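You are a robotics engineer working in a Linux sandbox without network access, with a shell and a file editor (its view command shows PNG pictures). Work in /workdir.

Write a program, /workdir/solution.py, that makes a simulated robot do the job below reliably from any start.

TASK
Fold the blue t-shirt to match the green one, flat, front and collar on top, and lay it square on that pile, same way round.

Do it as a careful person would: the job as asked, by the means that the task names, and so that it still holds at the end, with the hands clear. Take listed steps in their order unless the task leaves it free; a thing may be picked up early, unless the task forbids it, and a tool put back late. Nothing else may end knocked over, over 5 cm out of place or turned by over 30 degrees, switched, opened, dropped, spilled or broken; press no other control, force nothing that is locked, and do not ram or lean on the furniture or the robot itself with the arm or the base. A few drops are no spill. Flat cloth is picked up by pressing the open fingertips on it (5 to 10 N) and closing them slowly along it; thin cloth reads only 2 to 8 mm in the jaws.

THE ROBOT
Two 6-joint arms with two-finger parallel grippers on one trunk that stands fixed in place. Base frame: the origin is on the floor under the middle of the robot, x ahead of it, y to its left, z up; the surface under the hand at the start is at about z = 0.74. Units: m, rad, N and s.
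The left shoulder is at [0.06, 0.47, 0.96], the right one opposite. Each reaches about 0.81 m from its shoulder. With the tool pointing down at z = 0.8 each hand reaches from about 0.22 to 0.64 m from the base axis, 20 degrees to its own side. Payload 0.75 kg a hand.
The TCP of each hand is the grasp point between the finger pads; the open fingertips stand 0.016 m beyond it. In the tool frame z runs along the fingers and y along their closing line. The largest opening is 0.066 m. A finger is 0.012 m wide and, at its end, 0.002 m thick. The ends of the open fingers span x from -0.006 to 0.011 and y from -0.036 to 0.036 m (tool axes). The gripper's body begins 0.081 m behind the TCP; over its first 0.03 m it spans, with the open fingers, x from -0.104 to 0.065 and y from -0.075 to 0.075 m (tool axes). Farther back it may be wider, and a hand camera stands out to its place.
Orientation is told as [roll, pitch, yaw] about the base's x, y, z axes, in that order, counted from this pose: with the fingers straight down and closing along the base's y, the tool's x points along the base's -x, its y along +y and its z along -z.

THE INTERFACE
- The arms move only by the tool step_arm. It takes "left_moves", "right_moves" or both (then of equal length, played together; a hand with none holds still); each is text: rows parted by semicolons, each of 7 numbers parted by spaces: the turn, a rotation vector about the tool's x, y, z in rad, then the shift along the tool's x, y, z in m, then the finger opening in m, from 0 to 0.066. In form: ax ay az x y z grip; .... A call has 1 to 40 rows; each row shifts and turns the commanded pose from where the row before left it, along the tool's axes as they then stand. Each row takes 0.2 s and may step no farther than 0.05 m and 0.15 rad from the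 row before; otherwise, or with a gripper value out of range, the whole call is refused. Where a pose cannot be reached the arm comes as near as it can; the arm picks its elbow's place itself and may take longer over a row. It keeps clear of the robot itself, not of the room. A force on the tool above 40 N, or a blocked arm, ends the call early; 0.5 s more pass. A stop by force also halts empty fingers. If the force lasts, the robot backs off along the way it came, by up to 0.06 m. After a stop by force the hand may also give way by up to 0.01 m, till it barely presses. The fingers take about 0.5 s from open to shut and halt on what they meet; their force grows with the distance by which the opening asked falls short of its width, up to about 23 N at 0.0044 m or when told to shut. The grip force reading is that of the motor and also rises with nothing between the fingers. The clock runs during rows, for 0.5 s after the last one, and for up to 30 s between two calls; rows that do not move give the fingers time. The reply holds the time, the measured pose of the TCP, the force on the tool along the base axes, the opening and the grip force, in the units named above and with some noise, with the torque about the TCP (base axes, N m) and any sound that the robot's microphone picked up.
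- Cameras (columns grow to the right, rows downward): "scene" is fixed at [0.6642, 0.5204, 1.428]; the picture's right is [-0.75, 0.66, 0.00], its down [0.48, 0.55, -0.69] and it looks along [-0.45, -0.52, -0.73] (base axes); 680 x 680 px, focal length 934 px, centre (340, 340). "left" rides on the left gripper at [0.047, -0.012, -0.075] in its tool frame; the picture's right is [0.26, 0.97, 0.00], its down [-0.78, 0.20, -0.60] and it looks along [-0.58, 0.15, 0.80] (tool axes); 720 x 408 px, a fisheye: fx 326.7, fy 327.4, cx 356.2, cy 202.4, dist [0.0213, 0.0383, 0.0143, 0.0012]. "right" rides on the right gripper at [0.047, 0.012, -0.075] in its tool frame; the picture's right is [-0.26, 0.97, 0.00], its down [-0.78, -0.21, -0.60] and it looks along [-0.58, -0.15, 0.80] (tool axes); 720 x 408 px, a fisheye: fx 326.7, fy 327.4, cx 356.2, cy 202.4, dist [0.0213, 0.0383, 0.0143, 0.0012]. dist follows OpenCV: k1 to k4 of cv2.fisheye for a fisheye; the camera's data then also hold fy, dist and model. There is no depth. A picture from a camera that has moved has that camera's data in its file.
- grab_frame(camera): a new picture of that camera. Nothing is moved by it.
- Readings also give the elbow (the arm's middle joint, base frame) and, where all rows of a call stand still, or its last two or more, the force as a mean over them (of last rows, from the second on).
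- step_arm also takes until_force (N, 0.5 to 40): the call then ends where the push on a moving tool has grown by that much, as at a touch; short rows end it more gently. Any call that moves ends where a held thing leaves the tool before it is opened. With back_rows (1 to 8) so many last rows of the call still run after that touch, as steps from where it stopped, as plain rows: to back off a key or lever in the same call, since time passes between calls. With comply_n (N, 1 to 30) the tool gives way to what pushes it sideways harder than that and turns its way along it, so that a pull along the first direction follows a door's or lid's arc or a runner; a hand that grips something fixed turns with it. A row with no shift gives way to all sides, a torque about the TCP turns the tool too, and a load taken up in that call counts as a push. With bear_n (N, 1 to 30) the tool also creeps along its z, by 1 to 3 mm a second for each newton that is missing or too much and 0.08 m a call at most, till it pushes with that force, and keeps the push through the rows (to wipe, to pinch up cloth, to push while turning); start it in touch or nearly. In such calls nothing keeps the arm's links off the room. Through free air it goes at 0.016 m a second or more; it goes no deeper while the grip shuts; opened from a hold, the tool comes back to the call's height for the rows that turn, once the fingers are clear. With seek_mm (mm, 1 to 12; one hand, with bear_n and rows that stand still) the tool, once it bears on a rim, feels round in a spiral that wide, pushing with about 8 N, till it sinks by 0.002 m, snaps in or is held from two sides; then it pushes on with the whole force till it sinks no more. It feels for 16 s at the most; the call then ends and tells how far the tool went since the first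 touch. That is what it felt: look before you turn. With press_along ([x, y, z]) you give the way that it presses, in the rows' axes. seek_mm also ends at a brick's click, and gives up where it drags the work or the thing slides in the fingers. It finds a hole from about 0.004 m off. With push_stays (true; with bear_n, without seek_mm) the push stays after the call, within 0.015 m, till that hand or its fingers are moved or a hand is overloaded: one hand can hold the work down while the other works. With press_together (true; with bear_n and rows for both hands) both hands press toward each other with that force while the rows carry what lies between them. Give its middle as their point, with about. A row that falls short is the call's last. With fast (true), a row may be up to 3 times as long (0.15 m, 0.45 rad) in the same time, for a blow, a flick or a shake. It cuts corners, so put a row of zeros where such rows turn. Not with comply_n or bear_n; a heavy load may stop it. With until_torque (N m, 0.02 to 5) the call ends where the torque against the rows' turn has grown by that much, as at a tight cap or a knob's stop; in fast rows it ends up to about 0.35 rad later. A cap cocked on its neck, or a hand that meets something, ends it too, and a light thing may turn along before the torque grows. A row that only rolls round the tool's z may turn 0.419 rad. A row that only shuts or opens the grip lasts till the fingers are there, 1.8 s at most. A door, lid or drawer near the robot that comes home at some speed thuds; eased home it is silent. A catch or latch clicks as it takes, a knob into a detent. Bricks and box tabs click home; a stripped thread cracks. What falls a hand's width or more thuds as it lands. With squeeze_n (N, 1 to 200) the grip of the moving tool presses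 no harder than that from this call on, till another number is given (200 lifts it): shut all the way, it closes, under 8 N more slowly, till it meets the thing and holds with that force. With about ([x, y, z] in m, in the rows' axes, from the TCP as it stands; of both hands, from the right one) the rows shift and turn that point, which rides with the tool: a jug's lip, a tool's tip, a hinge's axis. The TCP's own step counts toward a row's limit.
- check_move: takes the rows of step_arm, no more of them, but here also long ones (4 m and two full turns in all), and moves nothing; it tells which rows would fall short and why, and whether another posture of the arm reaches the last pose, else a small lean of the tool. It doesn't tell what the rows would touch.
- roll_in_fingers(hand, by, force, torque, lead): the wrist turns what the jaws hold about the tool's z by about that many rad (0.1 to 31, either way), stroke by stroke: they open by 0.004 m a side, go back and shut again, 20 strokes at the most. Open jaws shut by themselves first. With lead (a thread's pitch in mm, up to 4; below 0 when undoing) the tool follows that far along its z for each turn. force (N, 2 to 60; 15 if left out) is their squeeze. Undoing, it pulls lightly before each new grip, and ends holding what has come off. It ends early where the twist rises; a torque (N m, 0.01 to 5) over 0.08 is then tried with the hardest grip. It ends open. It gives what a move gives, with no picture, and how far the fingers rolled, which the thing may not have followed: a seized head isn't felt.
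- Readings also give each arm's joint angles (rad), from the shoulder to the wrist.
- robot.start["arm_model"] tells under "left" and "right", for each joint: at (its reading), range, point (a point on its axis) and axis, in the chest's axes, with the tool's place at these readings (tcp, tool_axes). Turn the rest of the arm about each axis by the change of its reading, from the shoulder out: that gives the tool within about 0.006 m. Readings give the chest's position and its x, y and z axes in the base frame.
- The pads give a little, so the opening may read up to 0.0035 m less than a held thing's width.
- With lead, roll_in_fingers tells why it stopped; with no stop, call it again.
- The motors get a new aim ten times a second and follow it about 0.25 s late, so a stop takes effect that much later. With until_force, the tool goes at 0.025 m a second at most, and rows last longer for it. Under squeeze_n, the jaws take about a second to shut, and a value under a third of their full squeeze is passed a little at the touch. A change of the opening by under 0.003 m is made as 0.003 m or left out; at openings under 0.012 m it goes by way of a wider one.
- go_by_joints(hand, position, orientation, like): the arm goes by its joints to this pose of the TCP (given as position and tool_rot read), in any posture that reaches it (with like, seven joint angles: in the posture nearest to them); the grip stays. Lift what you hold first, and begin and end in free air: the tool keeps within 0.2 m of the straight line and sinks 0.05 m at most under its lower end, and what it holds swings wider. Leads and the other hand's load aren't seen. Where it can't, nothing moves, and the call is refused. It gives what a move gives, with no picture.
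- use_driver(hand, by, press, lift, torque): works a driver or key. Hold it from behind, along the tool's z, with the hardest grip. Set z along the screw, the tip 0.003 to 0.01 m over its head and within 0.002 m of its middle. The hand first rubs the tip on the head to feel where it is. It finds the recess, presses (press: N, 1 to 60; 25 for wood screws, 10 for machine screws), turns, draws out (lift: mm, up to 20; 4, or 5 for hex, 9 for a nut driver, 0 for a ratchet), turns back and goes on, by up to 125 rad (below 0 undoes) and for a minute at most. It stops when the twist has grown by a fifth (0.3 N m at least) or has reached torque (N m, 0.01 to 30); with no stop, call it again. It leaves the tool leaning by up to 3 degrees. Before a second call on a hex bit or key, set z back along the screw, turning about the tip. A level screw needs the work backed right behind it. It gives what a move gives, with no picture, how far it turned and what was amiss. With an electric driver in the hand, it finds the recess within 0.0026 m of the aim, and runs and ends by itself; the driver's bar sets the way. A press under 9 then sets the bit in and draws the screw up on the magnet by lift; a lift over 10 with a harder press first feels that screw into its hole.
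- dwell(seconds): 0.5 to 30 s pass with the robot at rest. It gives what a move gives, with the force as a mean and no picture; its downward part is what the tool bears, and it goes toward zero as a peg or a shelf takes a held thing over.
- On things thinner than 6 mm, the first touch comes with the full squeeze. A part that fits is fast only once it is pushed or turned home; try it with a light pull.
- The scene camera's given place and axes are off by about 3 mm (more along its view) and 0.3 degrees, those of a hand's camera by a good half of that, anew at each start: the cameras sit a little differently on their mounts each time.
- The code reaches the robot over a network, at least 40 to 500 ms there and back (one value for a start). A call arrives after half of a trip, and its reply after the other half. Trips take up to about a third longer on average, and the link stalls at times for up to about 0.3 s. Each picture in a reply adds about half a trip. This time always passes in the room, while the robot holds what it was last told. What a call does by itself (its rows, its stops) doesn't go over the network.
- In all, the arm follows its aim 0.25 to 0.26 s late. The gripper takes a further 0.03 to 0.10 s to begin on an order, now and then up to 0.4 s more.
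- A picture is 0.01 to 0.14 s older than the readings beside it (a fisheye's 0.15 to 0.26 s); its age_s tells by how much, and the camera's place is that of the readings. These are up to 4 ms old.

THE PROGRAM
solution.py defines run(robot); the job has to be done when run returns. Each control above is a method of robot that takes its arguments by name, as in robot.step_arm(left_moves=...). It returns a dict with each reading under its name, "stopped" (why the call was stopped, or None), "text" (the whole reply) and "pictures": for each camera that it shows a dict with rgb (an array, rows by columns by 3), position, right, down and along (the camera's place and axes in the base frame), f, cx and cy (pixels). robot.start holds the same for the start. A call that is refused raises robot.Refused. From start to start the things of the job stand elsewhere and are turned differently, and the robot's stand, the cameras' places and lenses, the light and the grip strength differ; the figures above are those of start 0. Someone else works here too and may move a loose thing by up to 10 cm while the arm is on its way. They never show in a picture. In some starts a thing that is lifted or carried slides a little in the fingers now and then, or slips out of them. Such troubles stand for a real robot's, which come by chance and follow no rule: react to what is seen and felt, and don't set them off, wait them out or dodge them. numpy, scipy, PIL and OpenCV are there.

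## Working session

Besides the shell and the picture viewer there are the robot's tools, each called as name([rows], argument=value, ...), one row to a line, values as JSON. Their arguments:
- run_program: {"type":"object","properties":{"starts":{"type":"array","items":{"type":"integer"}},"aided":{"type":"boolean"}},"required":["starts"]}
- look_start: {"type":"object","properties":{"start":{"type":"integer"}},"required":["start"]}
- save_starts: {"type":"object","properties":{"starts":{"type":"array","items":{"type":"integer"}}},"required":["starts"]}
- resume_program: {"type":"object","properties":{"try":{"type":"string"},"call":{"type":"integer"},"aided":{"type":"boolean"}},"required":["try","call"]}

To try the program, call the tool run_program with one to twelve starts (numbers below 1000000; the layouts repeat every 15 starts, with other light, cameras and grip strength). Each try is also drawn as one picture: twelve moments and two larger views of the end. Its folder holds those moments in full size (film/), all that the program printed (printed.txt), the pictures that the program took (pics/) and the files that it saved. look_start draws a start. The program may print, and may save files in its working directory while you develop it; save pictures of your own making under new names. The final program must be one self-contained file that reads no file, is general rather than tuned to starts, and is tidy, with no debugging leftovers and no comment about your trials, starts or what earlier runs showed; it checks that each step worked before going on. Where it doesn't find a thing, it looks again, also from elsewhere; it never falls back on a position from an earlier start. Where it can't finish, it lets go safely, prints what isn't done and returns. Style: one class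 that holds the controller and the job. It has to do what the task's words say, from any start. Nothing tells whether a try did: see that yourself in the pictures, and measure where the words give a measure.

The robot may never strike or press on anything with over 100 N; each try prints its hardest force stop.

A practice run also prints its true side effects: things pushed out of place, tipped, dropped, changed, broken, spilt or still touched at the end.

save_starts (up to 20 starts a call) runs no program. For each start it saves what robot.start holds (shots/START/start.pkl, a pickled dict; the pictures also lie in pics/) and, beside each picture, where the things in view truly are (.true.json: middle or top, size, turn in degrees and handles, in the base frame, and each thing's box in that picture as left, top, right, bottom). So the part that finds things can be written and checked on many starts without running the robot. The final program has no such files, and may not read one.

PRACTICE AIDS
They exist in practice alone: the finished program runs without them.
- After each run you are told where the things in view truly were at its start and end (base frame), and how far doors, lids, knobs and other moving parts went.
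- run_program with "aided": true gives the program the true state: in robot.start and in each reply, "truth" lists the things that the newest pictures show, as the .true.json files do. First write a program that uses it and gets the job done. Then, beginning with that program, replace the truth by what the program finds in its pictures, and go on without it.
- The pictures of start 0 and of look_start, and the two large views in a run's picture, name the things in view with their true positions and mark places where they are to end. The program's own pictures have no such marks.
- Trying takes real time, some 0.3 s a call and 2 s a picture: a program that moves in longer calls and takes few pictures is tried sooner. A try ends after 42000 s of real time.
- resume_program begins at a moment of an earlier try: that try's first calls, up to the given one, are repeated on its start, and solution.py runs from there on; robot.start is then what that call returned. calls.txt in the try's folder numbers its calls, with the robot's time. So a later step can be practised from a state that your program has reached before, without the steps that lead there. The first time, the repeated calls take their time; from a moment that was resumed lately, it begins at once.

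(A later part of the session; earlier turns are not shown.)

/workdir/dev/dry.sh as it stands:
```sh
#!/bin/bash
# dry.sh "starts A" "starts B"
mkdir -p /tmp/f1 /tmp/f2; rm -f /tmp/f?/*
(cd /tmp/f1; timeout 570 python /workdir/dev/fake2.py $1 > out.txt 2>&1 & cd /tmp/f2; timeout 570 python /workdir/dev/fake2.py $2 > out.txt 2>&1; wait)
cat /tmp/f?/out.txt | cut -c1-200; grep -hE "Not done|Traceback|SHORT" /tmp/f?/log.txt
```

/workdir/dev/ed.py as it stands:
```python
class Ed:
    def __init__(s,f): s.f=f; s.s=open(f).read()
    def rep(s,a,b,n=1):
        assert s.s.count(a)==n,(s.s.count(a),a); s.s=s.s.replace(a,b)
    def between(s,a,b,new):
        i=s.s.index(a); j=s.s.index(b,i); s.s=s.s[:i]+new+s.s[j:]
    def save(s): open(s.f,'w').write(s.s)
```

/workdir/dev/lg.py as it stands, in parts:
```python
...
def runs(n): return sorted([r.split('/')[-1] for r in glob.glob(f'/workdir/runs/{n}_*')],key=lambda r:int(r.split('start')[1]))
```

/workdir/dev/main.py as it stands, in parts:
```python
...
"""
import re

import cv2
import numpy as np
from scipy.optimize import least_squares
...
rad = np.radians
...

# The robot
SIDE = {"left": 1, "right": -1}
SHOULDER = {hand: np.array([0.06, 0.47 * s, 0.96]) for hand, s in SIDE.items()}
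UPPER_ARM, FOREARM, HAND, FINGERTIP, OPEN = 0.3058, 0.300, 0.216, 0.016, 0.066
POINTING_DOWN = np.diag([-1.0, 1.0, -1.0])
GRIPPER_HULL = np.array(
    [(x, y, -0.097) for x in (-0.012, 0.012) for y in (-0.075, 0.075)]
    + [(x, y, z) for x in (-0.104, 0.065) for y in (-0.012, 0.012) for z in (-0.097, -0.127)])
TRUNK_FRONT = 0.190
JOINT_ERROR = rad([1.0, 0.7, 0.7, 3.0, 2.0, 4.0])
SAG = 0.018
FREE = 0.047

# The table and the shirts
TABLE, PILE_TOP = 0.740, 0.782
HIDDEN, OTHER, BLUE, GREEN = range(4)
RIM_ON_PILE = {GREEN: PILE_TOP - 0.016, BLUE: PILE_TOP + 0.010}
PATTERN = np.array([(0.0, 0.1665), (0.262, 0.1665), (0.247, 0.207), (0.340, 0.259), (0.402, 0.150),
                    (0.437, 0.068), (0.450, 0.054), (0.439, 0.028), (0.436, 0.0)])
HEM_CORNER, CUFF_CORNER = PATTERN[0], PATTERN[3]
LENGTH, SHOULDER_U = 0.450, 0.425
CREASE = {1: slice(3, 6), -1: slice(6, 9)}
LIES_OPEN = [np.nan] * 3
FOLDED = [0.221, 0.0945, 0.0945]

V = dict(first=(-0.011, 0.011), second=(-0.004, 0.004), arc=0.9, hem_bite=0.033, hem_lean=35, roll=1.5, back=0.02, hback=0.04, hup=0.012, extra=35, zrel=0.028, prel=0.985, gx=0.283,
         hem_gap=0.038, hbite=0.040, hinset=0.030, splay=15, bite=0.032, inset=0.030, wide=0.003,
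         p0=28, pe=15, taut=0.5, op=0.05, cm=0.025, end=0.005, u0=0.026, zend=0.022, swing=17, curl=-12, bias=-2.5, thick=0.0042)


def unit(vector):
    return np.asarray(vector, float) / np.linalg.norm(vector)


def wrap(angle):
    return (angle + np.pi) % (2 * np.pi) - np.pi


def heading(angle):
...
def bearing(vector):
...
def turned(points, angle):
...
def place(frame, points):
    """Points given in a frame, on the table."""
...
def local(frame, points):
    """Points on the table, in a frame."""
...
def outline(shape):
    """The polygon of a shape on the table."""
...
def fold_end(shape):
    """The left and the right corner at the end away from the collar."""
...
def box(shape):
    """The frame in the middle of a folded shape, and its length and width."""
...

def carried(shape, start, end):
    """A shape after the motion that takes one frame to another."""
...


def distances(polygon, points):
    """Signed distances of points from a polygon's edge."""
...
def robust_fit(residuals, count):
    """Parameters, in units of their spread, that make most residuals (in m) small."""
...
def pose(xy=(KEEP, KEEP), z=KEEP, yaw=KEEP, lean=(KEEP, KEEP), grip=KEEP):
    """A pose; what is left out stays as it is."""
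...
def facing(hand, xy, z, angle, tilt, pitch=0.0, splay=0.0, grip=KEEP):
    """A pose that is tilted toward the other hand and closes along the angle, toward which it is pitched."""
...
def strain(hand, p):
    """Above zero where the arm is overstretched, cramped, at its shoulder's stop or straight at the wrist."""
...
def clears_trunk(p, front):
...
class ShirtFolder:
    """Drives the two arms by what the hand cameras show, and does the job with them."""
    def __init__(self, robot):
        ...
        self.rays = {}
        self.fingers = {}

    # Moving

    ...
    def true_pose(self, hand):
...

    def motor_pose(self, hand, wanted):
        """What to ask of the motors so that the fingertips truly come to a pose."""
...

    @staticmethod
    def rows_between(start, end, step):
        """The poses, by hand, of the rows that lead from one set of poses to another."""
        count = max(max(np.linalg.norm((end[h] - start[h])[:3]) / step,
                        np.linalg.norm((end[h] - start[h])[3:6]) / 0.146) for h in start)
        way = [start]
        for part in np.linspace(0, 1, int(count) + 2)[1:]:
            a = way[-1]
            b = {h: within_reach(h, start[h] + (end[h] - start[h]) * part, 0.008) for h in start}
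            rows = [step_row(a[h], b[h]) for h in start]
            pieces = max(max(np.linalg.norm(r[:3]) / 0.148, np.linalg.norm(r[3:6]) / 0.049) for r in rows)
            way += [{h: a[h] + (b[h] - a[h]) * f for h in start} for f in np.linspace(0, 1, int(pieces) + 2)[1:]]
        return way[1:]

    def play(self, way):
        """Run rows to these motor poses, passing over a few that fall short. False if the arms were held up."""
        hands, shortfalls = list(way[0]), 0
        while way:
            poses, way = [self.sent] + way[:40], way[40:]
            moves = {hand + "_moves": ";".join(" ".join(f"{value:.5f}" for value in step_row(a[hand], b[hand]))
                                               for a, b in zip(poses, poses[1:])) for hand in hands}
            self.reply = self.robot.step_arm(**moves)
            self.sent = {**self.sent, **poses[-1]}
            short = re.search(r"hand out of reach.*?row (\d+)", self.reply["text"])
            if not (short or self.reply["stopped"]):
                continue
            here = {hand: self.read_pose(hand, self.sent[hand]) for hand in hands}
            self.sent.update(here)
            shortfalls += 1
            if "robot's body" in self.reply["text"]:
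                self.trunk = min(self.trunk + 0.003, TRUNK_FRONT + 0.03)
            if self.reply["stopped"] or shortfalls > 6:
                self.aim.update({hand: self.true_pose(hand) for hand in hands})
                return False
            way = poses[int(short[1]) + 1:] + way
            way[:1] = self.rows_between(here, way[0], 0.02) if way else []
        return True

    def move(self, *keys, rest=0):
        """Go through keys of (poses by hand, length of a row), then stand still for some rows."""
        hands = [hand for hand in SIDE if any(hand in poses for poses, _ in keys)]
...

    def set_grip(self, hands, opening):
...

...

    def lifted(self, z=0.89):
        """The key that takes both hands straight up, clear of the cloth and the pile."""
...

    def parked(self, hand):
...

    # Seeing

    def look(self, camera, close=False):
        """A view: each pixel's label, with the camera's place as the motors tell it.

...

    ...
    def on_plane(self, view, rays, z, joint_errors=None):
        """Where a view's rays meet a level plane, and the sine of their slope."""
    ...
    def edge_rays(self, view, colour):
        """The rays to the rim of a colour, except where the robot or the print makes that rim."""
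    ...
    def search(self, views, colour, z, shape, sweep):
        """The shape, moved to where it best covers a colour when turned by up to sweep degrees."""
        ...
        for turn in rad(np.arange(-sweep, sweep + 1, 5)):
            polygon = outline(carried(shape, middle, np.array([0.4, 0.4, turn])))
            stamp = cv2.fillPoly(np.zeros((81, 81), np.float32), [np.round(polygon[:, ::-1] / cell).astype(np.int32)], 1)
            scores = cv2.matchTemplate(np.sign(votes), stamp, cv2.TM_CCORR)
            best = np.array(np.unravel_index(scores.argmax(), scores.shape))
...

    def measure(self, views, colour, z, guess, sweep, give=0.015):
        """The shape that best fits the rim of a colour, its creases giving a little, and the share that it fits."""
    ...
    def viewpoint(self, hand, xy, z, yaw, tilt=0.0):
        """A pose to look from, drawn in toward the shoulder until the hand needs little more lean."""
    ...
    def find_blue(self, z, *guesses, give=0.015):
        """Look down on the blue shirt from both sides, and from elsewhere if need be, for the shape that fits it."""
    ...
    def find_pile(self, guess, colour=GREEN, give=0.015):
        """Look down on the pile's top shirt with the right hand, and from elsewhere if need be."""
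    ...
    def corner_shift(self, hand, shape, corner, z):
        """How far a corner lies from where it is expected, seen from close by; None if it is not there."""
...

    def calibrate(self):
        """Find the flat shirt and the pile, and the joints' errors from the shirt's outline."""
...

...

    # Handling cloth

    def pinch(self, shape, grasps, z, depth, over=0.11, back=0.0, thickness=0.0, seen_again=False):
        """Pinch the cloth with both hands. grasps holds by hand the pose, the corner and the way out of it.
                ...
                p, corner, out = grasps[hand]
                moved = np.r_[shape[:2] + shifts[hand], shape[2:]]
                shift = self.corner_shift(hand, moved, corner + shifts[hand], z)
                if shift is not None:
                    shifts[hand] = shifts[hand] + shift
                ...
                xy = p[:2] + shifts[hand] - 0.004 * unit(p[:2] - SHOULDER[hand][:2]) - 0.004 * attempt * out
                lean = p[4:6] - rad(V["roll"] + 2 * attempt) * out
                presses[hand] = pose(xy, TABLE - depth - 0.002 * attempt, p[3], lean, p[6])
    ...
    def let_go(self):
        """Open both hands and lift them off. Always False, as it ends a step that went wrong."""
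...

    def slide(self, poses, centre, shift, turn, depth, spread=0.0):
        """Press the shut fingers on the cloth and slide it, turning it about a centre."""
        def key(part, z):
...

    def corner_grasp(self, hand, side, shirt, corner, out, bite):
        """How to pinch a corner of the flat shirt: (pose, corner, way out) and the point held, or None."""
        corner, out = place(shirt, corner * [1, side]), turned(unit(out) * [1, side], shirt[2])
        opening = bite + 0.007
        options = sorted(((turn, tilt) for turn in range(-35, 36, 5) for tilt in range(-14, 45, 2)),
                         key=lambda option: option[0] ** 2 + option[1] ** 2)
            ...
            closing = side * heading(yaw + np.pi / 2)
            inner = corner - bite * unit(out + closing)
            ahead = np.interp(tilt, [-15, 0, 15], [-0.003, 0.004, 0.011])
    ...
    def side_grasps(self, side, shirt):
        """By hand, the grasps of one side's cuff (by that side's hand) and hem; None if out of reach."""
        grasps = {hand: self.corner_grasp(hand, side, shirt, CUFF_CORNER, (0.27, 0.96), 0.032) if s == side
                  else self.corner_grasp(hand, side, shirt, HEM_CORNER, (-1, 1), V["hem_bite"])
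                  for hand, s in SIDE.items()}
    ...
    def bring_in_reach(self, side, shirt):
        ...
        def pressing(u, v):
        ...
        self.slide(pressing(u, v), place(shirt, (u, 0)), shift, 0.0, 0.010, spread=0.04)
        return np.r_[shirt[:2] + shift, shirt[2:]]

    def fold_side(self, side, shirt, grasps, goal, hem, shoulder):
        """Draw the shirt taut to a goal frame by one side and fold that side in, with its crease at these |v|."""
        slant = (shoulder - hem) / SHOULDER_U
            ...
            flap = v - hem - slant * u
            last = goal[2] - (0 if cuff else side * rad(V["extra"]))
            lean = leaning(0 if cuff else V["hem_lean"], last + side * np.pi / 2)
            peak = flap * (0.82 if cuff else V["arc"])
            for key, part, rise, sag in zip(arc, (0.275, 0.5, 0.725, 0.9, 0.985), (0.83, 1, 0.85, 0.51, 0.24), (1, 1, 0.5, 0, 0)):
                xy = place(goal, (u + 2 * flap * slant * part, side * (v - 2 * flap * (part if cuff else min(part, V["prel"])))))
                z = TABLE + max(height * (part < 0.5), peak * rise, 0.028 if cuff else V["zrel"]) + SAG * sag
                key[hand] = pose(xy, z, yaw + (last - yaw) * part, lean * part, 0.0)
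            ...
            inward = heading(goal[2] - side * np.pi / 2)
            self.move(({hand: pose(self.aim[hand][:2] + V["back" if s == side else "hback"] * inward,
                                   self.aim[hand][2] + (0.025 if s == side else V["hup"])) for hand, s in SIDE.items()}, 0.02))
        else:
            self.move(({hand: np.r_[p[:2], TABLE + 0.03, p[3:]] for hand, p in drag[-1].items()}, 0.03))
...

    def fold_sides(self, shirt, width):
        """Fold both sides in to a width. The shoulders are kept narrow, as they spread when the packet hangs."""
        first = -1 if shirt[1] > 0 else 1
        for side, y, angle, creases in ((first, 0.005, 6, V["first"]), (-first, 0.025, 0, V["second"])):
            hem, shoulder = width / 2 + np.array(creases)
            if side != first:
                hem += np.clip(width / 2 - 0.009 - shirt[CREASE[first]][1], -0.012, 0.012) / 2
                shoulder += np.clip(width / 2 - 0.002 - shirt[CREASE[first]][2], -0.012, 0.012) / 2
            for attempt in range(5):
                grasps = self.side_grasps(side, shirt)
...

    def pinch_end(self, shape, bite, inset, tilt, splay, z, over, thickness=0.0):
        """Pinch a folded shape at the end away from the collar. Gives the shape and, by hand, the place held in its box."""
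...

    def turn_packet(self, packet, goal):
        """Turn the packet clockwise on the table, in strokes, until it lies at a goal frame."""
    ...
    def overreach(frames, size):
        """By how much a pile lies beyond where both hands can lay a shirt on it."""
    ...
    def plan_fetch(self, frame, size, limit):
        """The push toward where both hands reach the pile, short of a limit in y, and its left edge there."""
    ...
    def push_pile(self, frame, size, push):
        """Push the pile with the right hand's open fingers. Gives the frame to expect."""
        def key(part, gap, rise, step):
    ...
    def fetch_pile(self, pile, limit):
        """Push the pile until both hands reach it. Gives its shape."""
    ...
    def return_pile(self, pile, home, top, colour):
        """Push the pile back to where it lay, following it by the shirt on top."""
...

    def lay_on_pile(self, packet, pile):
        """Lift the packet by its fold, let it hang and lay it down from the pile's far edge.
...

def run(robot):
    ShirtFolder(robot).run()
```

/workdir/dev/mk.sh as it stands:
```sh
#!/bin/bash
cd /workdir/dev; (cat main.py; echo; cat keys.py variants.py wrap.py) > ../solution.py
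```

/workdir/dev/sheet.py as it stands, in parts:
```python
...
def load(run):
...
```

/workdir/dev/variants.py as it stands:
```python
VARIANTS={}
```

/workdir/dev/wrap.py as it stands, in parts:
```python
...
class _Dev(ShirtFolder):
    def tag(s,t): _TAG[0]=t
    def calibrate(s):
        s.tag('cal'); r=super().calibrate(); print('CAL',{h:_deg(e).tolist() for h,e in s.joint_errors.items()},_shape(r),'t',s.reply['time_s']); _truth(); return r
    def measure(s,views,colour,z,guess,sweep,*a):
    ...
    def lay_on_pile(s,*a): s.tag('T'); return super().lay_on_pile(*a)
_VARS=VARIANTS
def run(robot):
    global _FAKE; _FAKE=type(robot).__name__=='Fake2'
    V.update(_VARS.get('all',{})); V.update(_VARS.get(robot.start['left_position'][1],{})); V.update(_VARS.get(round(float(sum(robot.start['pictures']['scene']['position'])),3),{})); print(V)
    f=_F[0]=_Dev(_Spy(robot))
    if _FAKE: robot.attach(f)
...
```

```bash
cd /workdir/dev; export PYTHONPATH=.:$PYTHONPATH; cp main.py main20.py; cat > e3.py <<'EOF'
from ed import Ed
e=Ed('main.py')
e.between('# The robot\n','def unit(','''# The robot
SIDE = {"left": 1, "right": -1}
SHOULDER = {hand: np.array([0.06, 0.47 * s, 0.96]) for hand, s in SIDE.items()}
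UPPER_ARM, FOREARM, HAND, FINGERTIP, OPEN = 0.3058, 0.300, 0.216, 0.016, 0.066
POINTING_DOWN = np.diag([-1.0, 1.0, -1.0])
GRIPPER_HULL = np.array(
    [(x, y, -0.097) for x in (-0.012, 0.012) for y in (-0.075, 0.075)]
    + [(x, y, z) for x in (-0.104, 0.065) for y in (-0.012, 0.012) for z in (-0.097, -0.127)])
TRUNK_FRONT = 0.190
JOINT_ERROR = rad([1.0, 0.7, 0.7, 3.0, 2.0, 4.0])  # how far the joints may truly lie from their readings
SAG = 0.018  # how far a rising hand stays below its command
FREE = 0.047  # the length of a row in free air

# The table and the shirts
TABLE, PILE_TOP = 0.740, 0.782
HIDDEN, OTHER, BLUE, GREEN = range(4)
RIM_ON_PILE = {GREEN: PILE_TOP - 0.016, BLUE: PILE_TOP + 0.010}
PATTERN = np.array([(0.0, 0.1665), (0.262, 0.1665), (0.247, 0.207), (0.340, 0.259), (0.402, 0.150),
                    (0.437, 0.068), (0.450, 0.054), (0.439, 0.028), (0.436, 0.0)])  # half a flat shirt's outline
HEM_CORNER, CUFF_CORNER = PATTERN[0], PATTERN[3]
LENGTH, SHOULDER_U = 0.450, 0.425
CREASE = {1: slice(3, 6), -1: slice(6, 9)}
LIES_OPEN, FOLDED = [np.nan] * 3, [0.221, 0.0945, 0.0945]
TOLERANCE = 0.025

# The folds. What is added to half the pile's width, at the hem and at the shoulder, to aim a side's crease:
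FIRST_CREASE, SECOND_CREASE, CREASE_WANTED = (-0.010, 0.011), (-0.003, 0.004), (-0.008, -0.002)
SIDES_AT_X = 0.283  # where the hem lies while the sides are folded
CORNER_BITE, WRIST_TURN = 0.033, 35  # cloth taken at a corner; degrees by which the hem's hand turns and leans
Pinch = namedtuple("Pinch", "bite inset tilt splay rim over thickness")
HEM_PINCH = Pinch(bite=0.040, inset=0.030, tilt=37, splay=15, rim=0.008, over=0.11, thickness=0.0)
FOLD_PINCH = Pinch(bite=0.032, inset=0.030, tilt=33, splay=0, rim=0.011, over=0.14, thickness=0.0042)
HANG_PITCH, HANG_TILT, HANG_SPLAY = 28, 17, -12  # degrees that the hands add while the packet hangs
LAY_OFFSET = np.array([0.005, -0.006, rad(-3)])  # where to aim in the pile's frame


''')
e.rep("import re\n\n","import re\nfrom collections import namedtuple\n\n")
e.rep('''        self.fingers = {}
''','''        self.fingers = {}
        self.to_do = ["fold the sides in", "fold the hem up", "lay the shirt square on the pile"]
''')
e.between('    def calibrate(self):','    # Handling cloth','''    def survey(self, middle, height):
        """Views of the table from all cameras, then of the flat shirt from all round, and that shirt's rough shape."""
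        self.move(({hand: self.viewpoint(hand, middle + np.array([0, 0.22 * s]), height, -s * np.pi / 2)
                    for hand, s in SIDE.items()}, FREE), rest=2)
        views = [self.look(camera) for camera in ("scene", "left", "right")]
        shirt = self.search(views, BLUE, TABLE, np.r_[middle, 0.0, LIES_OPEN, LIES_OPEN], 60)
        if np.linalg.norm(outline(shirt).mean(0) - middle) > 0.4:
            return views, shirt
        for u, v, z, yaw, tilt in ((0.10, 0.24, 0.92, -80, 25), (0.24, 0.19, 0.94, -10, 0), (0.22, 0.14, 1.02, 60, -15)):
            self.move(({hand: self.viewpoint(hand, place(shirt, (u, s * v)), z, s * rad(yaw), tilt)
                        for hand, s in SIDE.items()}, FREE), rest=2)
            views += [self.look(hand) for hand in SIDE]
        return views, self.search(views, BLUE, TABLE, shirt, 30)

    def calibrate(self, views, shirt):
        """Find the joints' errors from the flat shirt's outline. Gives its shape, or None if the views disagree."""
        rims = []
        for view in views:
            rays = self.edge_rays(view, BLUE)
            spots, slope = self.on_plane(view, rays, TABLE)
            rays = rays[(slope > 0.4) & (np.abs(distances(outline(shirt), spots)) < 0.1)]
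            rims.append(rays[::len(rays) // 120 + 1])
        if sum(map(len, rims)) < 400:
            return None

        def unpack(x):
            errors = {"left": JOINT_ERROR * x[:6], "right": JOINT_ERROR * x[6:12]}
            return errors, shirt + np.r_[x[12:15] * [0.05, 0.05, rad(10)], np.zeros(6)]

        def residuals(x):
            errors, moved = unpack(x)
            spots, slopes = zip(*(self.on_plane(v, r, TABLE + 0.002, errors) for v, r in zip(views, rims)))
            spots = (spots[0] + 0.002 * x[15:],) + spots[1:]
            return distances(outline(moved), np.vstack(spots)) * np.concatenate(slopes)

        x = robust_fit(residuals, 17)
        if np.percentile(np.abs(residuals(x)), 75) > 0.005:
            return None
        self.joint_errors, shirt = unpack(x)
        self.aim = {hand: self.true_pose(hand) for hand in SIDE}
        return shirt

    def find_shirt_and_pile(self):
        """The shapes of the flat blue shirt and of the green one, looked for from up to three places."""
        for middle, height in (((0.40, 0.08), 1.06), ((0.42, -0.04), 1.10), ((0.38, 0.18), 1.10)):
            views, shirt = self.survey(middle, height)
            shirt = self.calibrate(views, shirt)
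            if shirt is not None and sum((view["labels"] == GREEN).sum() for view in views) > 3000:
                pile = self.search(views, GREEN, RIM_ON_PILE[GREEN], np.r_[np.zeros(3), FOLDED, FOLDED], 40)
                pile = self.find_pile(pile)
                return self.find_blue(TABLE + 0.003, shirt), pile
        raise RuntimeError("the flat blue shirt and the pile cannot be made out")

''')
e.rep('rad(V["roll"] + 2 * attempt)','rad(1.5 + 2 * attempt)')
e.rep('(0.27, 0.96), 0.032) if s == side\n                  else self.corner_grasp(hand, side, shirt, HEM_CORNER, (-1, 1), V["hem_bite"])','(0.27, 0.96)) if s == side\n                  else self.corner_grasp(hand, side, shirt, HEM_CORNER, (-1, 1))')
e.rep("def corner_grasp(self, hand, side, shirt, corner, out, bite):","def corner_grasp(self, hand, side, shirt, corner, out):")
e.rep("opening = bite + 0.007\n","opening = CORNER_BITE + 0.007\n")
e.rep("inner = corner - bite * unit(out + closing)","inner = corner - CORNER_BITE * unit(out + closing)")
e.rep('rad(V["extra"])','rad(WRIST_TURN)'); e.rep('V["hem_lean"]','WRIST_TURN'); e.rep('V["arc"]','0.9')
e.rep('(part if cuff else min(part, V["prel"]))','part'); e.rep('0.028 if cuff else V["zrel"]','0.028')
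e.rep('''            self.move(({hand: pose(self.aim[hand][:2] + V["back" if s == side else "hback"] * inward,
                                   self.aim[hand][2] + (0.025 if s == side else V["hup"])) for hand, s in SIDE.items()}, 0.02))
''','''            wipes = {hand: (0.02, 0.025) if s == side else (0.04, 0.012) for hand, s in SIDE.items()}
            self.move(({hand: pose(self.aim[hand][:2] + along * inward, self.aim[hand][2] + up)
                        for hand, (along, up) in wipes.items()}, 0.02))
''')
e.between('    def fold_sides(','            for attempt in range(5):','''    def fold_sides(self, shirt, width):
        """Fold both sides in to a width. The second crease makes up for half of the first one's error."""
        first = -1 if shirt[1] > 0 else 1
        for side, y, angle, crease in ((first, 0.005, 6, FIRST_CREASE), (-first, 0.025, 0, SECOND_CREASE)):
            crease = width / 2 + np.array(crease)
            if side != first:
                crease += np.clip(width / 2 + np.array(CREASE_WANTED) - shirt[CREASE[first]][1:], -0.012, 0.012) / 2
''')
e.rep('V["gx"]','SIDES_AT_X'); e.rep("grasps, goal, hem, shoulder)\n                else","grasps, goal, *crease)\n                else")
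e.between('    def pinch_end(','    def turn_packet(','''    def pinch_end(self, shape, how):
        """Pinch a folded shape at the end away from the collar. Gives the shape and, by hand, the place held in its box."""
        for attempt in range(3):
            angle, grasps = box(shape)[0][2], {}
            ahead = int(np.sign(np.cos(angle)))
            for (hand, s), corner in zip(SIDE.items(), fold_end(shape)[::ahead]):
                out = -heading(angle - s * rad(how.splay))
                xy = corner + turned((how.bite, -s * ahead * how.inset), angle) + (how.bite / 2 + 0.007) * out
                p = facing(hand, xy, TABLE, bearing(ahead * heading(angle)), how.tilt, 0.0, how.splay, how.bite + 0.014)
                grasps[hand] = p, corner, out
            if self.pinch(shape, grasps, TABLE + how.rim, 0.003, how.over, 0.04, how.thickness, attempt > 0):
                return shape, {hand: local(box(shape)[0], p[:2]) for hand, (p, _, _) in grasps.items()}
            shape = self.find_blue(TABLE + how.rim - 0.002, shape)
        raise RuntimeError("the end of the folded shirt could not be pinched")

    def fold_hem(self, strip, length):
        """Lift the hem, which draws the collar nearer, and lay it down so that the packet gets this length."""
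        end = 2 * (LENGTH - np.clip(length, 0.221, 0.25)) - 0.222
        way = [(0.0, 0.04, 0), (-0.015, 0.10, 0), (-0.045, 0.175, 0), (end - 0.252, 0.168, 0), (end - 0.18, 0.168, 0.3),
               (end - 0.099, 0.129, 0.6), (end - 0.036, 0.076, 0.9), (end, 0.04, 1)]
        for _ in range(3):
            strip, _ = self.pinch_end(strip, HEM_PINCH)
            angle = box(strip)[0][2]
            keys = [({hand: facing(hand, self.aim[hand][:2] + turned((u, 0.003 * s), angle), TABLE + z, angle,
                                   HEM_PINCH.tilt, splay=HEM_PINCH.splay * (1 - part))
                      for hand, s in SIDE.items()}, 0.025 if u < 0 else 0.035) for u, z, part in way]
            if self.move(*keys[:3], rest=1) and self.move(*keys[3:]):
                self.set_grip(SIDE, 0.03)
                self.move(({hand: pose(self.aim[hand][:2] + turned((0.02, 0.02 * s), angle), self.aim[hand][2] + 0.04)
                            for hand, s in SIDE.items()}, 0.02))
            else:
                self.put_back(keys[:2])
            cuts = [(FOLDED[0], strip[CREASE[side]][1:].mean(), strip[CREASE[side]][2]) for side in (1, -1)]
            packet = np.r_[strip[:2] - 0.12 * heading(angle), strip[2], np.ravel(cuts)]
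            strip = self.find_blue(TABLE + 0.01, packet, strip)
            if box(strip)[1][0] < 0.6 * LENGTH:
                return strip
        raise RuntimeError("the hem could not be folded up")

''')
e.rep('''    def slide(self,''','''    def put_back(self, keys):
        """Take what is still held back down the keys that lifted it, and let it go."""
        height = self.aim["left"][2]
        self.move(*[key for key in keys[:0:-1] if key[0]["left"][2] < height], keys[0])
        self.let_go()

    def slide(self,''')
e.between('    def lay_on_pile(','def run(robot):','''    @staticmethod
    def holding(frame, spots, u, z, pitch, hanging=0.0, wider=0.0):
        """The poses of both hands at the packet's fold, at these spots of a frame, moved along it by u.

        While the packet hangs, the hands tilt further toward each other, which keeps its sides from flaring.
        """
        return {hand: facing(hand, place(frame, spots[hand] + (u, s * wider)), z, wrap(frame[2]),
                             FOLD_PINCH.tilt + hanging * HANG_TILT, pitch, hanging * HANG_SPLAY)
                for hand, s in SIDE.items()}

    def lift_packet(self, packet, height):
        """Lift the packet by its fold till it hangs. Gives its shape and the spots held, once it is turned over."""
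        for _ in range(3):
            packet, held = self.pinch_end(packet, FOLD_PINCH)
            angle, middle = box(packet)[0][2], sum(held.values()) / 2
            left, right = self.aim["left"][:2], self.aim["right"][:2]
            across = (np.linalg.norm(left - right) / 2 + 0.003) * unit(held["left"] - held["right"])
            spots = {hand: (middle + s * across) * [1, -1] for hand, s in SIDE.items()}
            over = np.r_[(left + right) / 2 + turned(middle, angle), angle + np.pi]
            way = (0.0, 0.79, 0.2, 0.0), (-0.01, 0.87, 0.5, 0.3), (-0.027, 0.94, 0.8, 0.7), (-0.04, height, 1.0, 1.0)
            keys = [(self.holding(over, spots, u, z, HANG_PITCH * part, hanging), 0.03) for u, z, part, hanging in way]
            if self.move(*keys) and all(map(self.holds, SIDE)):
                return packet, spots
            self.put_back([(self.holding(over, spots, 0.0, TABLE + 0.025, 0.0), 0.02)] + keys)
            packet = self.find_blue(TABLE + 0.01, packet)
        raise RuntimeError("the folded shirt keeps slipping out of the fingers")

    def lay_on_pile(self, packet, pile):
        """Carry the hanging packet to the pile's far edge and lay it down from there, front up. Gives its shape."""
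        frame, size = box(pile)
        aim = np.r_[place(frame, LAY_OFFSET[:2]), frame[2] + LAY_OFFSET[2]]
        length = box(packet)[1][0]
        hang, far = length - 0.012, (size[0] + length) / 2 + 0.016
        packet, spots = self.lift_packet(packet, PILE_TOP + hang + 0.03)
        carry, lower = (self.holding(aim, spots, far, PILE_TOP + hang + 0.03, HANG_PITCH, 1.0), 0.025), []
        for part, hanging in ((0.04, 1), (0.2, 1), (0.4, 0.9), (0.6, 0.65), (0.78, 0.35), (0.92, 0.1), (1.0, 0)):
            height = (1 - part + np.sqrt(1 - part ** 2) * (1 - 0.3 * part ** 2)) / 2
            z = PILE_TOP + 0.022 + hang * height - 0.035 * (1 - part)
            lower.append((self.holding(aim, spots, far * (1 - part), z, HANG_PITCH - 13 * part, hanging), 0.022))
        if not (self.move(carry, rest=2) and self.move(*lower[:3])):
            self.move(({hand: pose(z=PILE_TOP + 0.06) for hand in SIDE}, 0.03))
            self.let_go()
            raise RuntimeError("the folded shirt slipped out of the fingers on its way")
        if not self.move(*lower[3:]):
            self.move((self.holding(aim, spots, 0.0, PILE_TOP + 0.035, HANG_PITCH - 13), 0.015))
        self.set_grip(SIDE, 0.05)
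        self.move((self.holding(aim, spots, -0.025, PILE_TOP + 0.05, HANG_PITCH - 13, wider=0.012), 0.015),
                  (self.holding(aim, spots, -0.025, 0.92, 0.0, wider=0.04), 0.04))
        return self.find_pile(carried(packet, box(packet)[0], frame), BLUE)

    @staticmethod
    def lies_square(top, pile):
        """Whether a shape has the pile's size and turn and lies on its edges."""
        (frame, size), (upper, upper_size) = box(pile), box(top)
        larger = np.abs(upper_size - size)
        edges = np.abs(local(frame, upper[:2])) + larger / 2
        return max(*larger, *edges) < TOLERANCE and abs(wrap(upper[2] - frame[2])) < rad(10)

    # The job

    def stack(self, packet, pile):
        """Fetch the pile, lay the packet on it and, whatever comes of that, push the pile back."""
        home = box(pile)[0]
        self.to_do.append("put the pile back")
        pile = self.fetch_pile(pile, outline(packet)[:, 1].min() - 0.025)
        top, colour = pile, GREEN
        try:
            if self.overreach(*box(pile)) > 0.01:
                raise RuntimeError("the pile could not be pushed within reach of both hands")
            top, colour = self.lay_on_pile(packet, pile), BLUE
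            if not self.lies_square(top, pile):
                raise RuntimeError("the shirt lies on the pile, but not true to its edges")
            self.to_do.pop(0)
        finally:
            self.return_pile(pile, home, top, colour)
            self.to_do.pop()

    def do_job(self):
        shirt, pile = self.find_shirt_and_pile()
        frame, size = box(pile)
        strip = self.fold_sides(shirt, size[1])
        self.to_do.pop(0)
        packet = self.fold_hem(strip, size[0])
        self.to_do.pop(0)
        beside = max(0.09, self.plan_fetch(frame, size, 0.02)[1] + 0.14)
        packet = self.turn_packet(packet, np.array([0.375, beside, np.pi]))
        self.stack(packet, self.find_pile(pile))

    def run(self):
        try:
            self.do_job()
        except (RuntimeError, self.robot.Refused) as trouble:
            print(f"Not done: {', '.join(self.to_do)} ({trouble}).")
            self.let_go()
        self.move(self.lifted(0.95), ({hand: self.parked(hand) for hand in SIDE}, FREE))


''')
e.save()
w=Ed('wrap.py')
w.rep("def calibrate(s):\n        s.tag('cal'); r=super().calibrate();","def survey(s,*a): s.tag('cal'); return super().survey(*a)\n    def calibrate(s,*a):\n        r=super().calibrate(*a)\n        if r is None: print('CAL failed'); return r\n       ")
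w.rep("print(V)\n","print(V); globals().update({k:v for k,v in V.items() if k.isupper()})\n")
w.rep("_VARS=VARIANTS\n","_VARS=VARIANTS; V={}\n")
w.save()
EOF
python3 e3.py; grep -n 'V\[' main.py; awk 'length>120{print FILENAME": "FNR": "length}' main.py; ./mk.sh; ./dry.sh "0 1 2 4 8 12" "3 5 6 7 9 14" 2>&1 | tail -40
cat > calres.py <<'EOF'
import sys
from show import *
from lg import runs
class R:
    def grab_frame(s,camera): return {'pictures':{camera:s.e['pic']}}
rf=M.robust_fit
def spy(res,n):
    x=rf(res,n); r=np.abs(res(x)); print(len(r),np.round(np.percentile(r,[50,75,90,97])*1000,1),end=' | '); return x
M.robust_fit=spy
for r in runs('020')+runs('018'):
    f=M.ShirtFolder.__new__(M.ShirtFolder); f.robot=R(); f.rays={}; f.fingers={}; views=[]; L=load(r); f.joint_errors={h:np.zeros(6) for h in M.SIDE}
    for e in L[:9]:
        f.robot.e=e; f.reply=e['last']; f.sent=e['sent']; views.append(f.look(e['cam']))
    s=f.search(views,M.BLUE,M.TABLE,np.r_[0,0,0,M.LIES_OPEN,M.LIES_OPEN],60); print(f.calibrate(views,s) is not None,end=' ;  ')
EOF
python3 calres.py
```

```text
main.py: 364: 121
main.py: 421: 121
main.py: 464: 124
main.py: 500: 121
main.py: 574: 127
main.py: 624: 121
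main.py: 640: 121
main.py: 649: 132
main.py: 675: 130
main.py: 719: 124
main.py: 856: 124
0 time 225 cpu 8
1 time 293 cpu 10
!! 2 t=196.6 jump right [ 0.26  -0.263  0.877] [  30.  -12.  151.   60.   26. -111.]
2 time 224 cpu 7
!! 4 t=194.4 jump right [ 0.255 -0.257  0.871] [  32.  -10.  150.   58.   27. -118.]
4 time 222 cpu 8
!! 8 t=27.3 low right [ 0.619 -0.002  0.759] 0.744
!! 8 t=27.7 reach right [ 0.615 -0.001  0.739] 0.023 [ 40.  70.  56.  -3. -15. -13.]
!! 8 t=113.2 hands 0.039 [0.462 0.104 0.752] [0.407 0.001 0.764]
!! 8 t=129.5 hands 0.04 [0.405 0.156 0.754] [0.337 0.063 0.765]
8 time 235 cpu 8
12 time 222 cpu 7
3 time 235 cpu 9
5 time 247 cpu 10
6 time 230 cpu 9
7 time 235 cpu 10
9 time 220 cpu 8
14 time 236 cpu 9
1034 [0.9 1.8 2.8 3.4] | True ;  1040 [0.9 1.6 2.6 3.4] | True ;  1057 [0.8 1.7 2.6 3.7] | True ;  1025 [1.2 2.4 3.6 4.7] | True ;  1025 [1.  1.7 2.7 3.5] | True ;  1047 [1.1 1.9 2.7 3.7] | True ;  1039 [1.  1.7 2.5 3.4] | True ;  1018 [0.9 1.6 2.3 3.2] | True ;  1028 [0.9 1.6 2.3 2.9] | True ;  1041 [0.9 1.7 2.5 3.3] | True ;  1045 [1.1 2.  2.9 3.8] | True ;  1035 [1.1 2.  2.9 4.3] | True ;  1051 [1.1 2.1 3.1 4.3] | True ;  1035 [1.  2.  3.2 4.4] | True ;  1048 [1.1 2.  2.9 4. ] | True ;  1027 [1.4 2.2 3.2 4.1] | True ;  1034 [1.  1.6 2.5 3.2] | True ;  1036 [1.2 2.3 3.2 4.6] | True ;  1031 [0.9 1.5 2.3 3.1] | True ;  1036 [0.9 1.6 2.4 3.2] | True ;  1034 [1.  1.8 2.7 3.6] | True ;  1037 [1.1 1.9 2.9 4.1] | True ;  1033 [1.1 2.  3.  4.5] | True ;  1033 [0.9 1.8 2.7 3.5] | True ;  
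```

```bash
cd /workdir/dev; for n in 364 421 464 500 574 624 640 649 675 719 856; do sed -n "${n}p" main.py; done; ls ../runs/020_start20/pics | head -5; ls ../runs/020_start20/pics | wc -l; head -c 600 ../runs/020_start20/calls.txt; f=$(ls ../runs/020_start20/pics/*.json | tail -1); cat $f | head -c 900
```

```text
                labels[labels == HIDDEN] = np.where((blue > 1.45 * red) & (bright > 0.12), BLUE, OTHER)[labels == HIDDEN]
            stamp = cv2.fillPoly(np.zeros((81, 81), np.float32), [np.round(polygon[:, ::-1] / cell).astype(np.int32)], 1)
            shape, share = max((self.measure(views, BLUE, z, guess, 30, give) for guess in guesses), key=lambda fit: fit[1])
        for u, v, z, yaw, tilt in ((0.10, 0.24, 0.92, -80, 25), (0.24, 0.19, 0.94, -10, 0), (0.22, 0.14, 1.02, 60, -15)):
            self.move(({hand: np.r_[p[:2], TABLE + 0.035 + back / 2, p[3:]] for hand, p in presses.items()}, 0.008 + back / 5),
            if strain(hand, p) <= 0 and p[0] > TRUNK_FRONT + 0.04 and clears_trunk(self.motor_pose(hand, p), self.trunk):
            if all(self.side_grasps(side, np.r_[shirt[:2] + shift + (spare, 0), shirt[2:]]) for spare in (-0.02, 0.012)):
            strains = [strain(hand, p + np.r_[by, np.zeros(5)]) for hand, p in pressing(*spot).items() for by in (0 * shift, shift)]
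            for key, part, rise, sag in zip(arc, (0.275, 0.5, 0.725, 0.9, 0.985), (0.83, 1, 0.85, 0.51, 0.24), (1, 1, 0.5, 0, 0)):
        """Pinch a folded shape at the end away from the collar. Gives the shape and, by hand, the place held in its box."""
            pile = self.find_pile(carried(pile, frame, self.push_pile(frame, size, self.plan_fetch(frame, size, limit)[0])))
000_left.json
000_left.png
000_right.json
000_right.png
000_scene.json
214
1 3.3 s step_arm
2 3.7 s grab_frame
3 4.3 s grab_frame
4 4.9 s grab_frame
5 7.6 s step_arm
6 8.0 s grab_frame
7 8.6 s grab_frame
8 11.8 s step_arm
9 12.2 s grab_frame
10 12.8 s grab_frame
11 16.0 s step_arm
12 16.4 s grab_frame
13 16.9 s grab_frame
14 21.4 s step_arm
15 24.1 s step_arm
16 24.4 s grab_frame
17 26.3 s step_arm
18 26.6 s grab_frame
19 30.8 s step_arm
20 31.2 s grab_frame
21 31.7 s grab_frame
22 36.5 s step_arm
23 38.1 s step_arm
24 39.7 s step_arm
25 42.7 s step_arm
26 43.1 s grab_frame
27 43.6 s grab_frame
28 47.1 s step_arm
29 48.8 s step_arm
30 49.1 s grab_frame
31 49.7 s grab{"position": [0.8237, -0.1191, 1.3115], "right": [0.1277, 0.9918, 0.0], "down": [0.6101, -0.0786, -0.7884], "along": [-0.782, 0.1007, -0.6151], "f": 925.2, "cx": 340.0, "cy": 340.0, "age_s": 0.026}
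```

```bash
cd /workdir/dev; export PYTHONPATH=.:$PYTHONPATH; cat > e4.py <<'EOF'
from ed import Ed
e=Ed('main.py')
e.rep('''                labels[labels == HIDDEN] = np.where((blue > 1.45 * red) & (bright > 0.12), BLUE, OTHER)[labels == HIDDEN]
''','''                shaded = np.where((blue > 1.45 * red) & (bright > 0.12), BLUE, OTHER)
                labels[labels == HIDDEN] = shaded[labels == HIDDEN]
''')
e.rep('''            polygon = outline(carried(shape, middle, np.array([0.4, 0.4, turn])))
            stamp = cv2.fillPoly(np.zeros((81, 81), np.float32), [np.round(polygon[:, ::-1] / cell).astype(np.int32)], 1)
''','''            polygon = np.round(outline(carried(shape, middle, np.array([0.4, 0.4, turn]))) / cell)
            stamp = cv2.fillPoly(np.zeros((81, 81), np.float32), [polygon[:, ::-1].astype(np.int32)], 1)
''')
e.rep('''            shape, share = max((self.measure(views, BLUE, z, guess, 30, give) for guess in guesses), key=lambda fit: fit[1])
''','''            fits = [self.measure(views, BLUE, z, guess, 30, give) for guess in guesses]
            shape, share = max(fits, key=lambda fit: fit[1])
''')
e.rep('''        for u, v, z, yaw, tilt in ((0.10, 0.24, 0.92, -80, 25), (0.24, 0.19, 0.94, -10, 0), (0.22, 0.14, 1.02, 60, -15)):
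''','''        stations = (0.10, 0.24, 0.92, -80, 25), (0.24, 0.19, 0.94, -10, 0), (0.22, 0.14, 1.02, 60, -15)
        for u, v, z, yaw, tilt in stations:
''')
e.rep('''            self.move(({hand: np.r_[p[:2], TABLE + 0.035 + back / 2, p[3:]] for hand, p in presses.items()}, 0.008 + back / 5),
                      ({hand: pose(z=TABLE + 0.01) for hand in presses}, 0.015), (presses, 0.012))
''','''            above = {hand: np.r_[p[:2], TABLE + 0.035 + back / 2, p[3:]] for hand, p in presses.items()}
            self.move((above, 0.008 + back / 5), ({hand: pose(z=TABLE + 0.01) for hand in presses}, 0.015),
                      (presses, 0.012))
''')
e.rep('''            if strain(hand, p) <= 0 and p[0] > TRUNK_FRONT + 0.04 and clears_trunk(self.motor_pose(hand, p), self.trunk):
''','''            reached = strain(hand, p) <= 0 and p[0] > TRUNK_FRONT + 0.04
            if reached and clears_trunk(self.motor_pose(hand, p), self.trunk):
''')
e.rep('''            if all(self.side_grasps(side, np.r_[shirt[:2] + shift + (spare, 0), shirt[2:]]) for spare in (-0.02, 0.012)):
''','''            if all(self.side_grasps(side, shifted(shirt, shift + (spare, 0))) for spare in (-0.02, 0.012)):
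''')
e.rep('''            strains = [strain(hand, p + np.r_[by, np.zeros(5)]) for hand, p in pressing(*spot).items() for by in (0 * shift, shift)]
''','''            strains = [strain(hand, shifted(p, by)) for hand, p in pressing(*spot).items() for by in (0.0, shift)]
''')
e.rep("return np.r_[shirt[:2] + shift, shirt[2:]]","return shifted(shirt, shift)")
e.rep('''                moved = np.r_[shape[:2] + shifts[hand], shape[2:]]
                shift = self.corner_shift(hand, moved, corner + shifts[hand], z)
''','''                shift = self.corner_shift(hand, shifted(shape, shifts[hand]), corner + shifts[hand], z)
''')
e.rep('''def carried(shape''','''def shifted(shape, shift):
    """A frame, shape or pose, moved along the table."""
    return np.r_[shape[:2] + shift, shape[2:]]


def carried(shape''')
e.rep('''            for key, part, rise, sag in zip(arc, (0.275, 0.5, 0.725, 0.9, 0.985), (0.83, 1, 0.85, 0.51, 0.24), (1, 1, 0.5, 0, 0)):
''','''            for key, (part, rise, sag) in zip(arc, ARC):
''')
e.rep('''SIDES_AT_X =''','''# The way of a side: the part done, the part of the full height, and the part of the sag that is made up for.
ARC = (0.275, 0.83, 1), (0.5, 1, 1), (0.725, 0.85, 0.5), (0.9, 0.51, 0), (0.985, 0.24, 0)
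SIDES_AT_X =''')
e.rep('''Gives the shape and, by hand, the place held in its box."""''','''Gives the shape and the places held in its box."""''')
e.rep('''            pile = self.find_pile(carried(pile, frame, self.push_pile(frame, size, self.plan_fetch(frame, size, limit)[0])))
''','''            expected = self.push_pile(frame, size, self.plan_fetch(frame, size, limit)[0])
            pile = self.find_pile(carried(pile, frame, expected))
''')
e.save()
EOF
python3 e4.py; awk 'length>120{print FILENAME": "FNR": "length}' main.py; ./mk.sh; ./dry.sh "0 1 10 13" "3 5 11" 2>&1 | tail; cp main.py ../solution.py; cp main.py main21.py
```

```text
0 time 225 cpu 9
1 time 293 cpu 10
10 time 230 cpu 9
13 time 232 cpu 7
3 time 235 cpu 10
5 time 247 cpu 9
11 time 235 cpu 8
```

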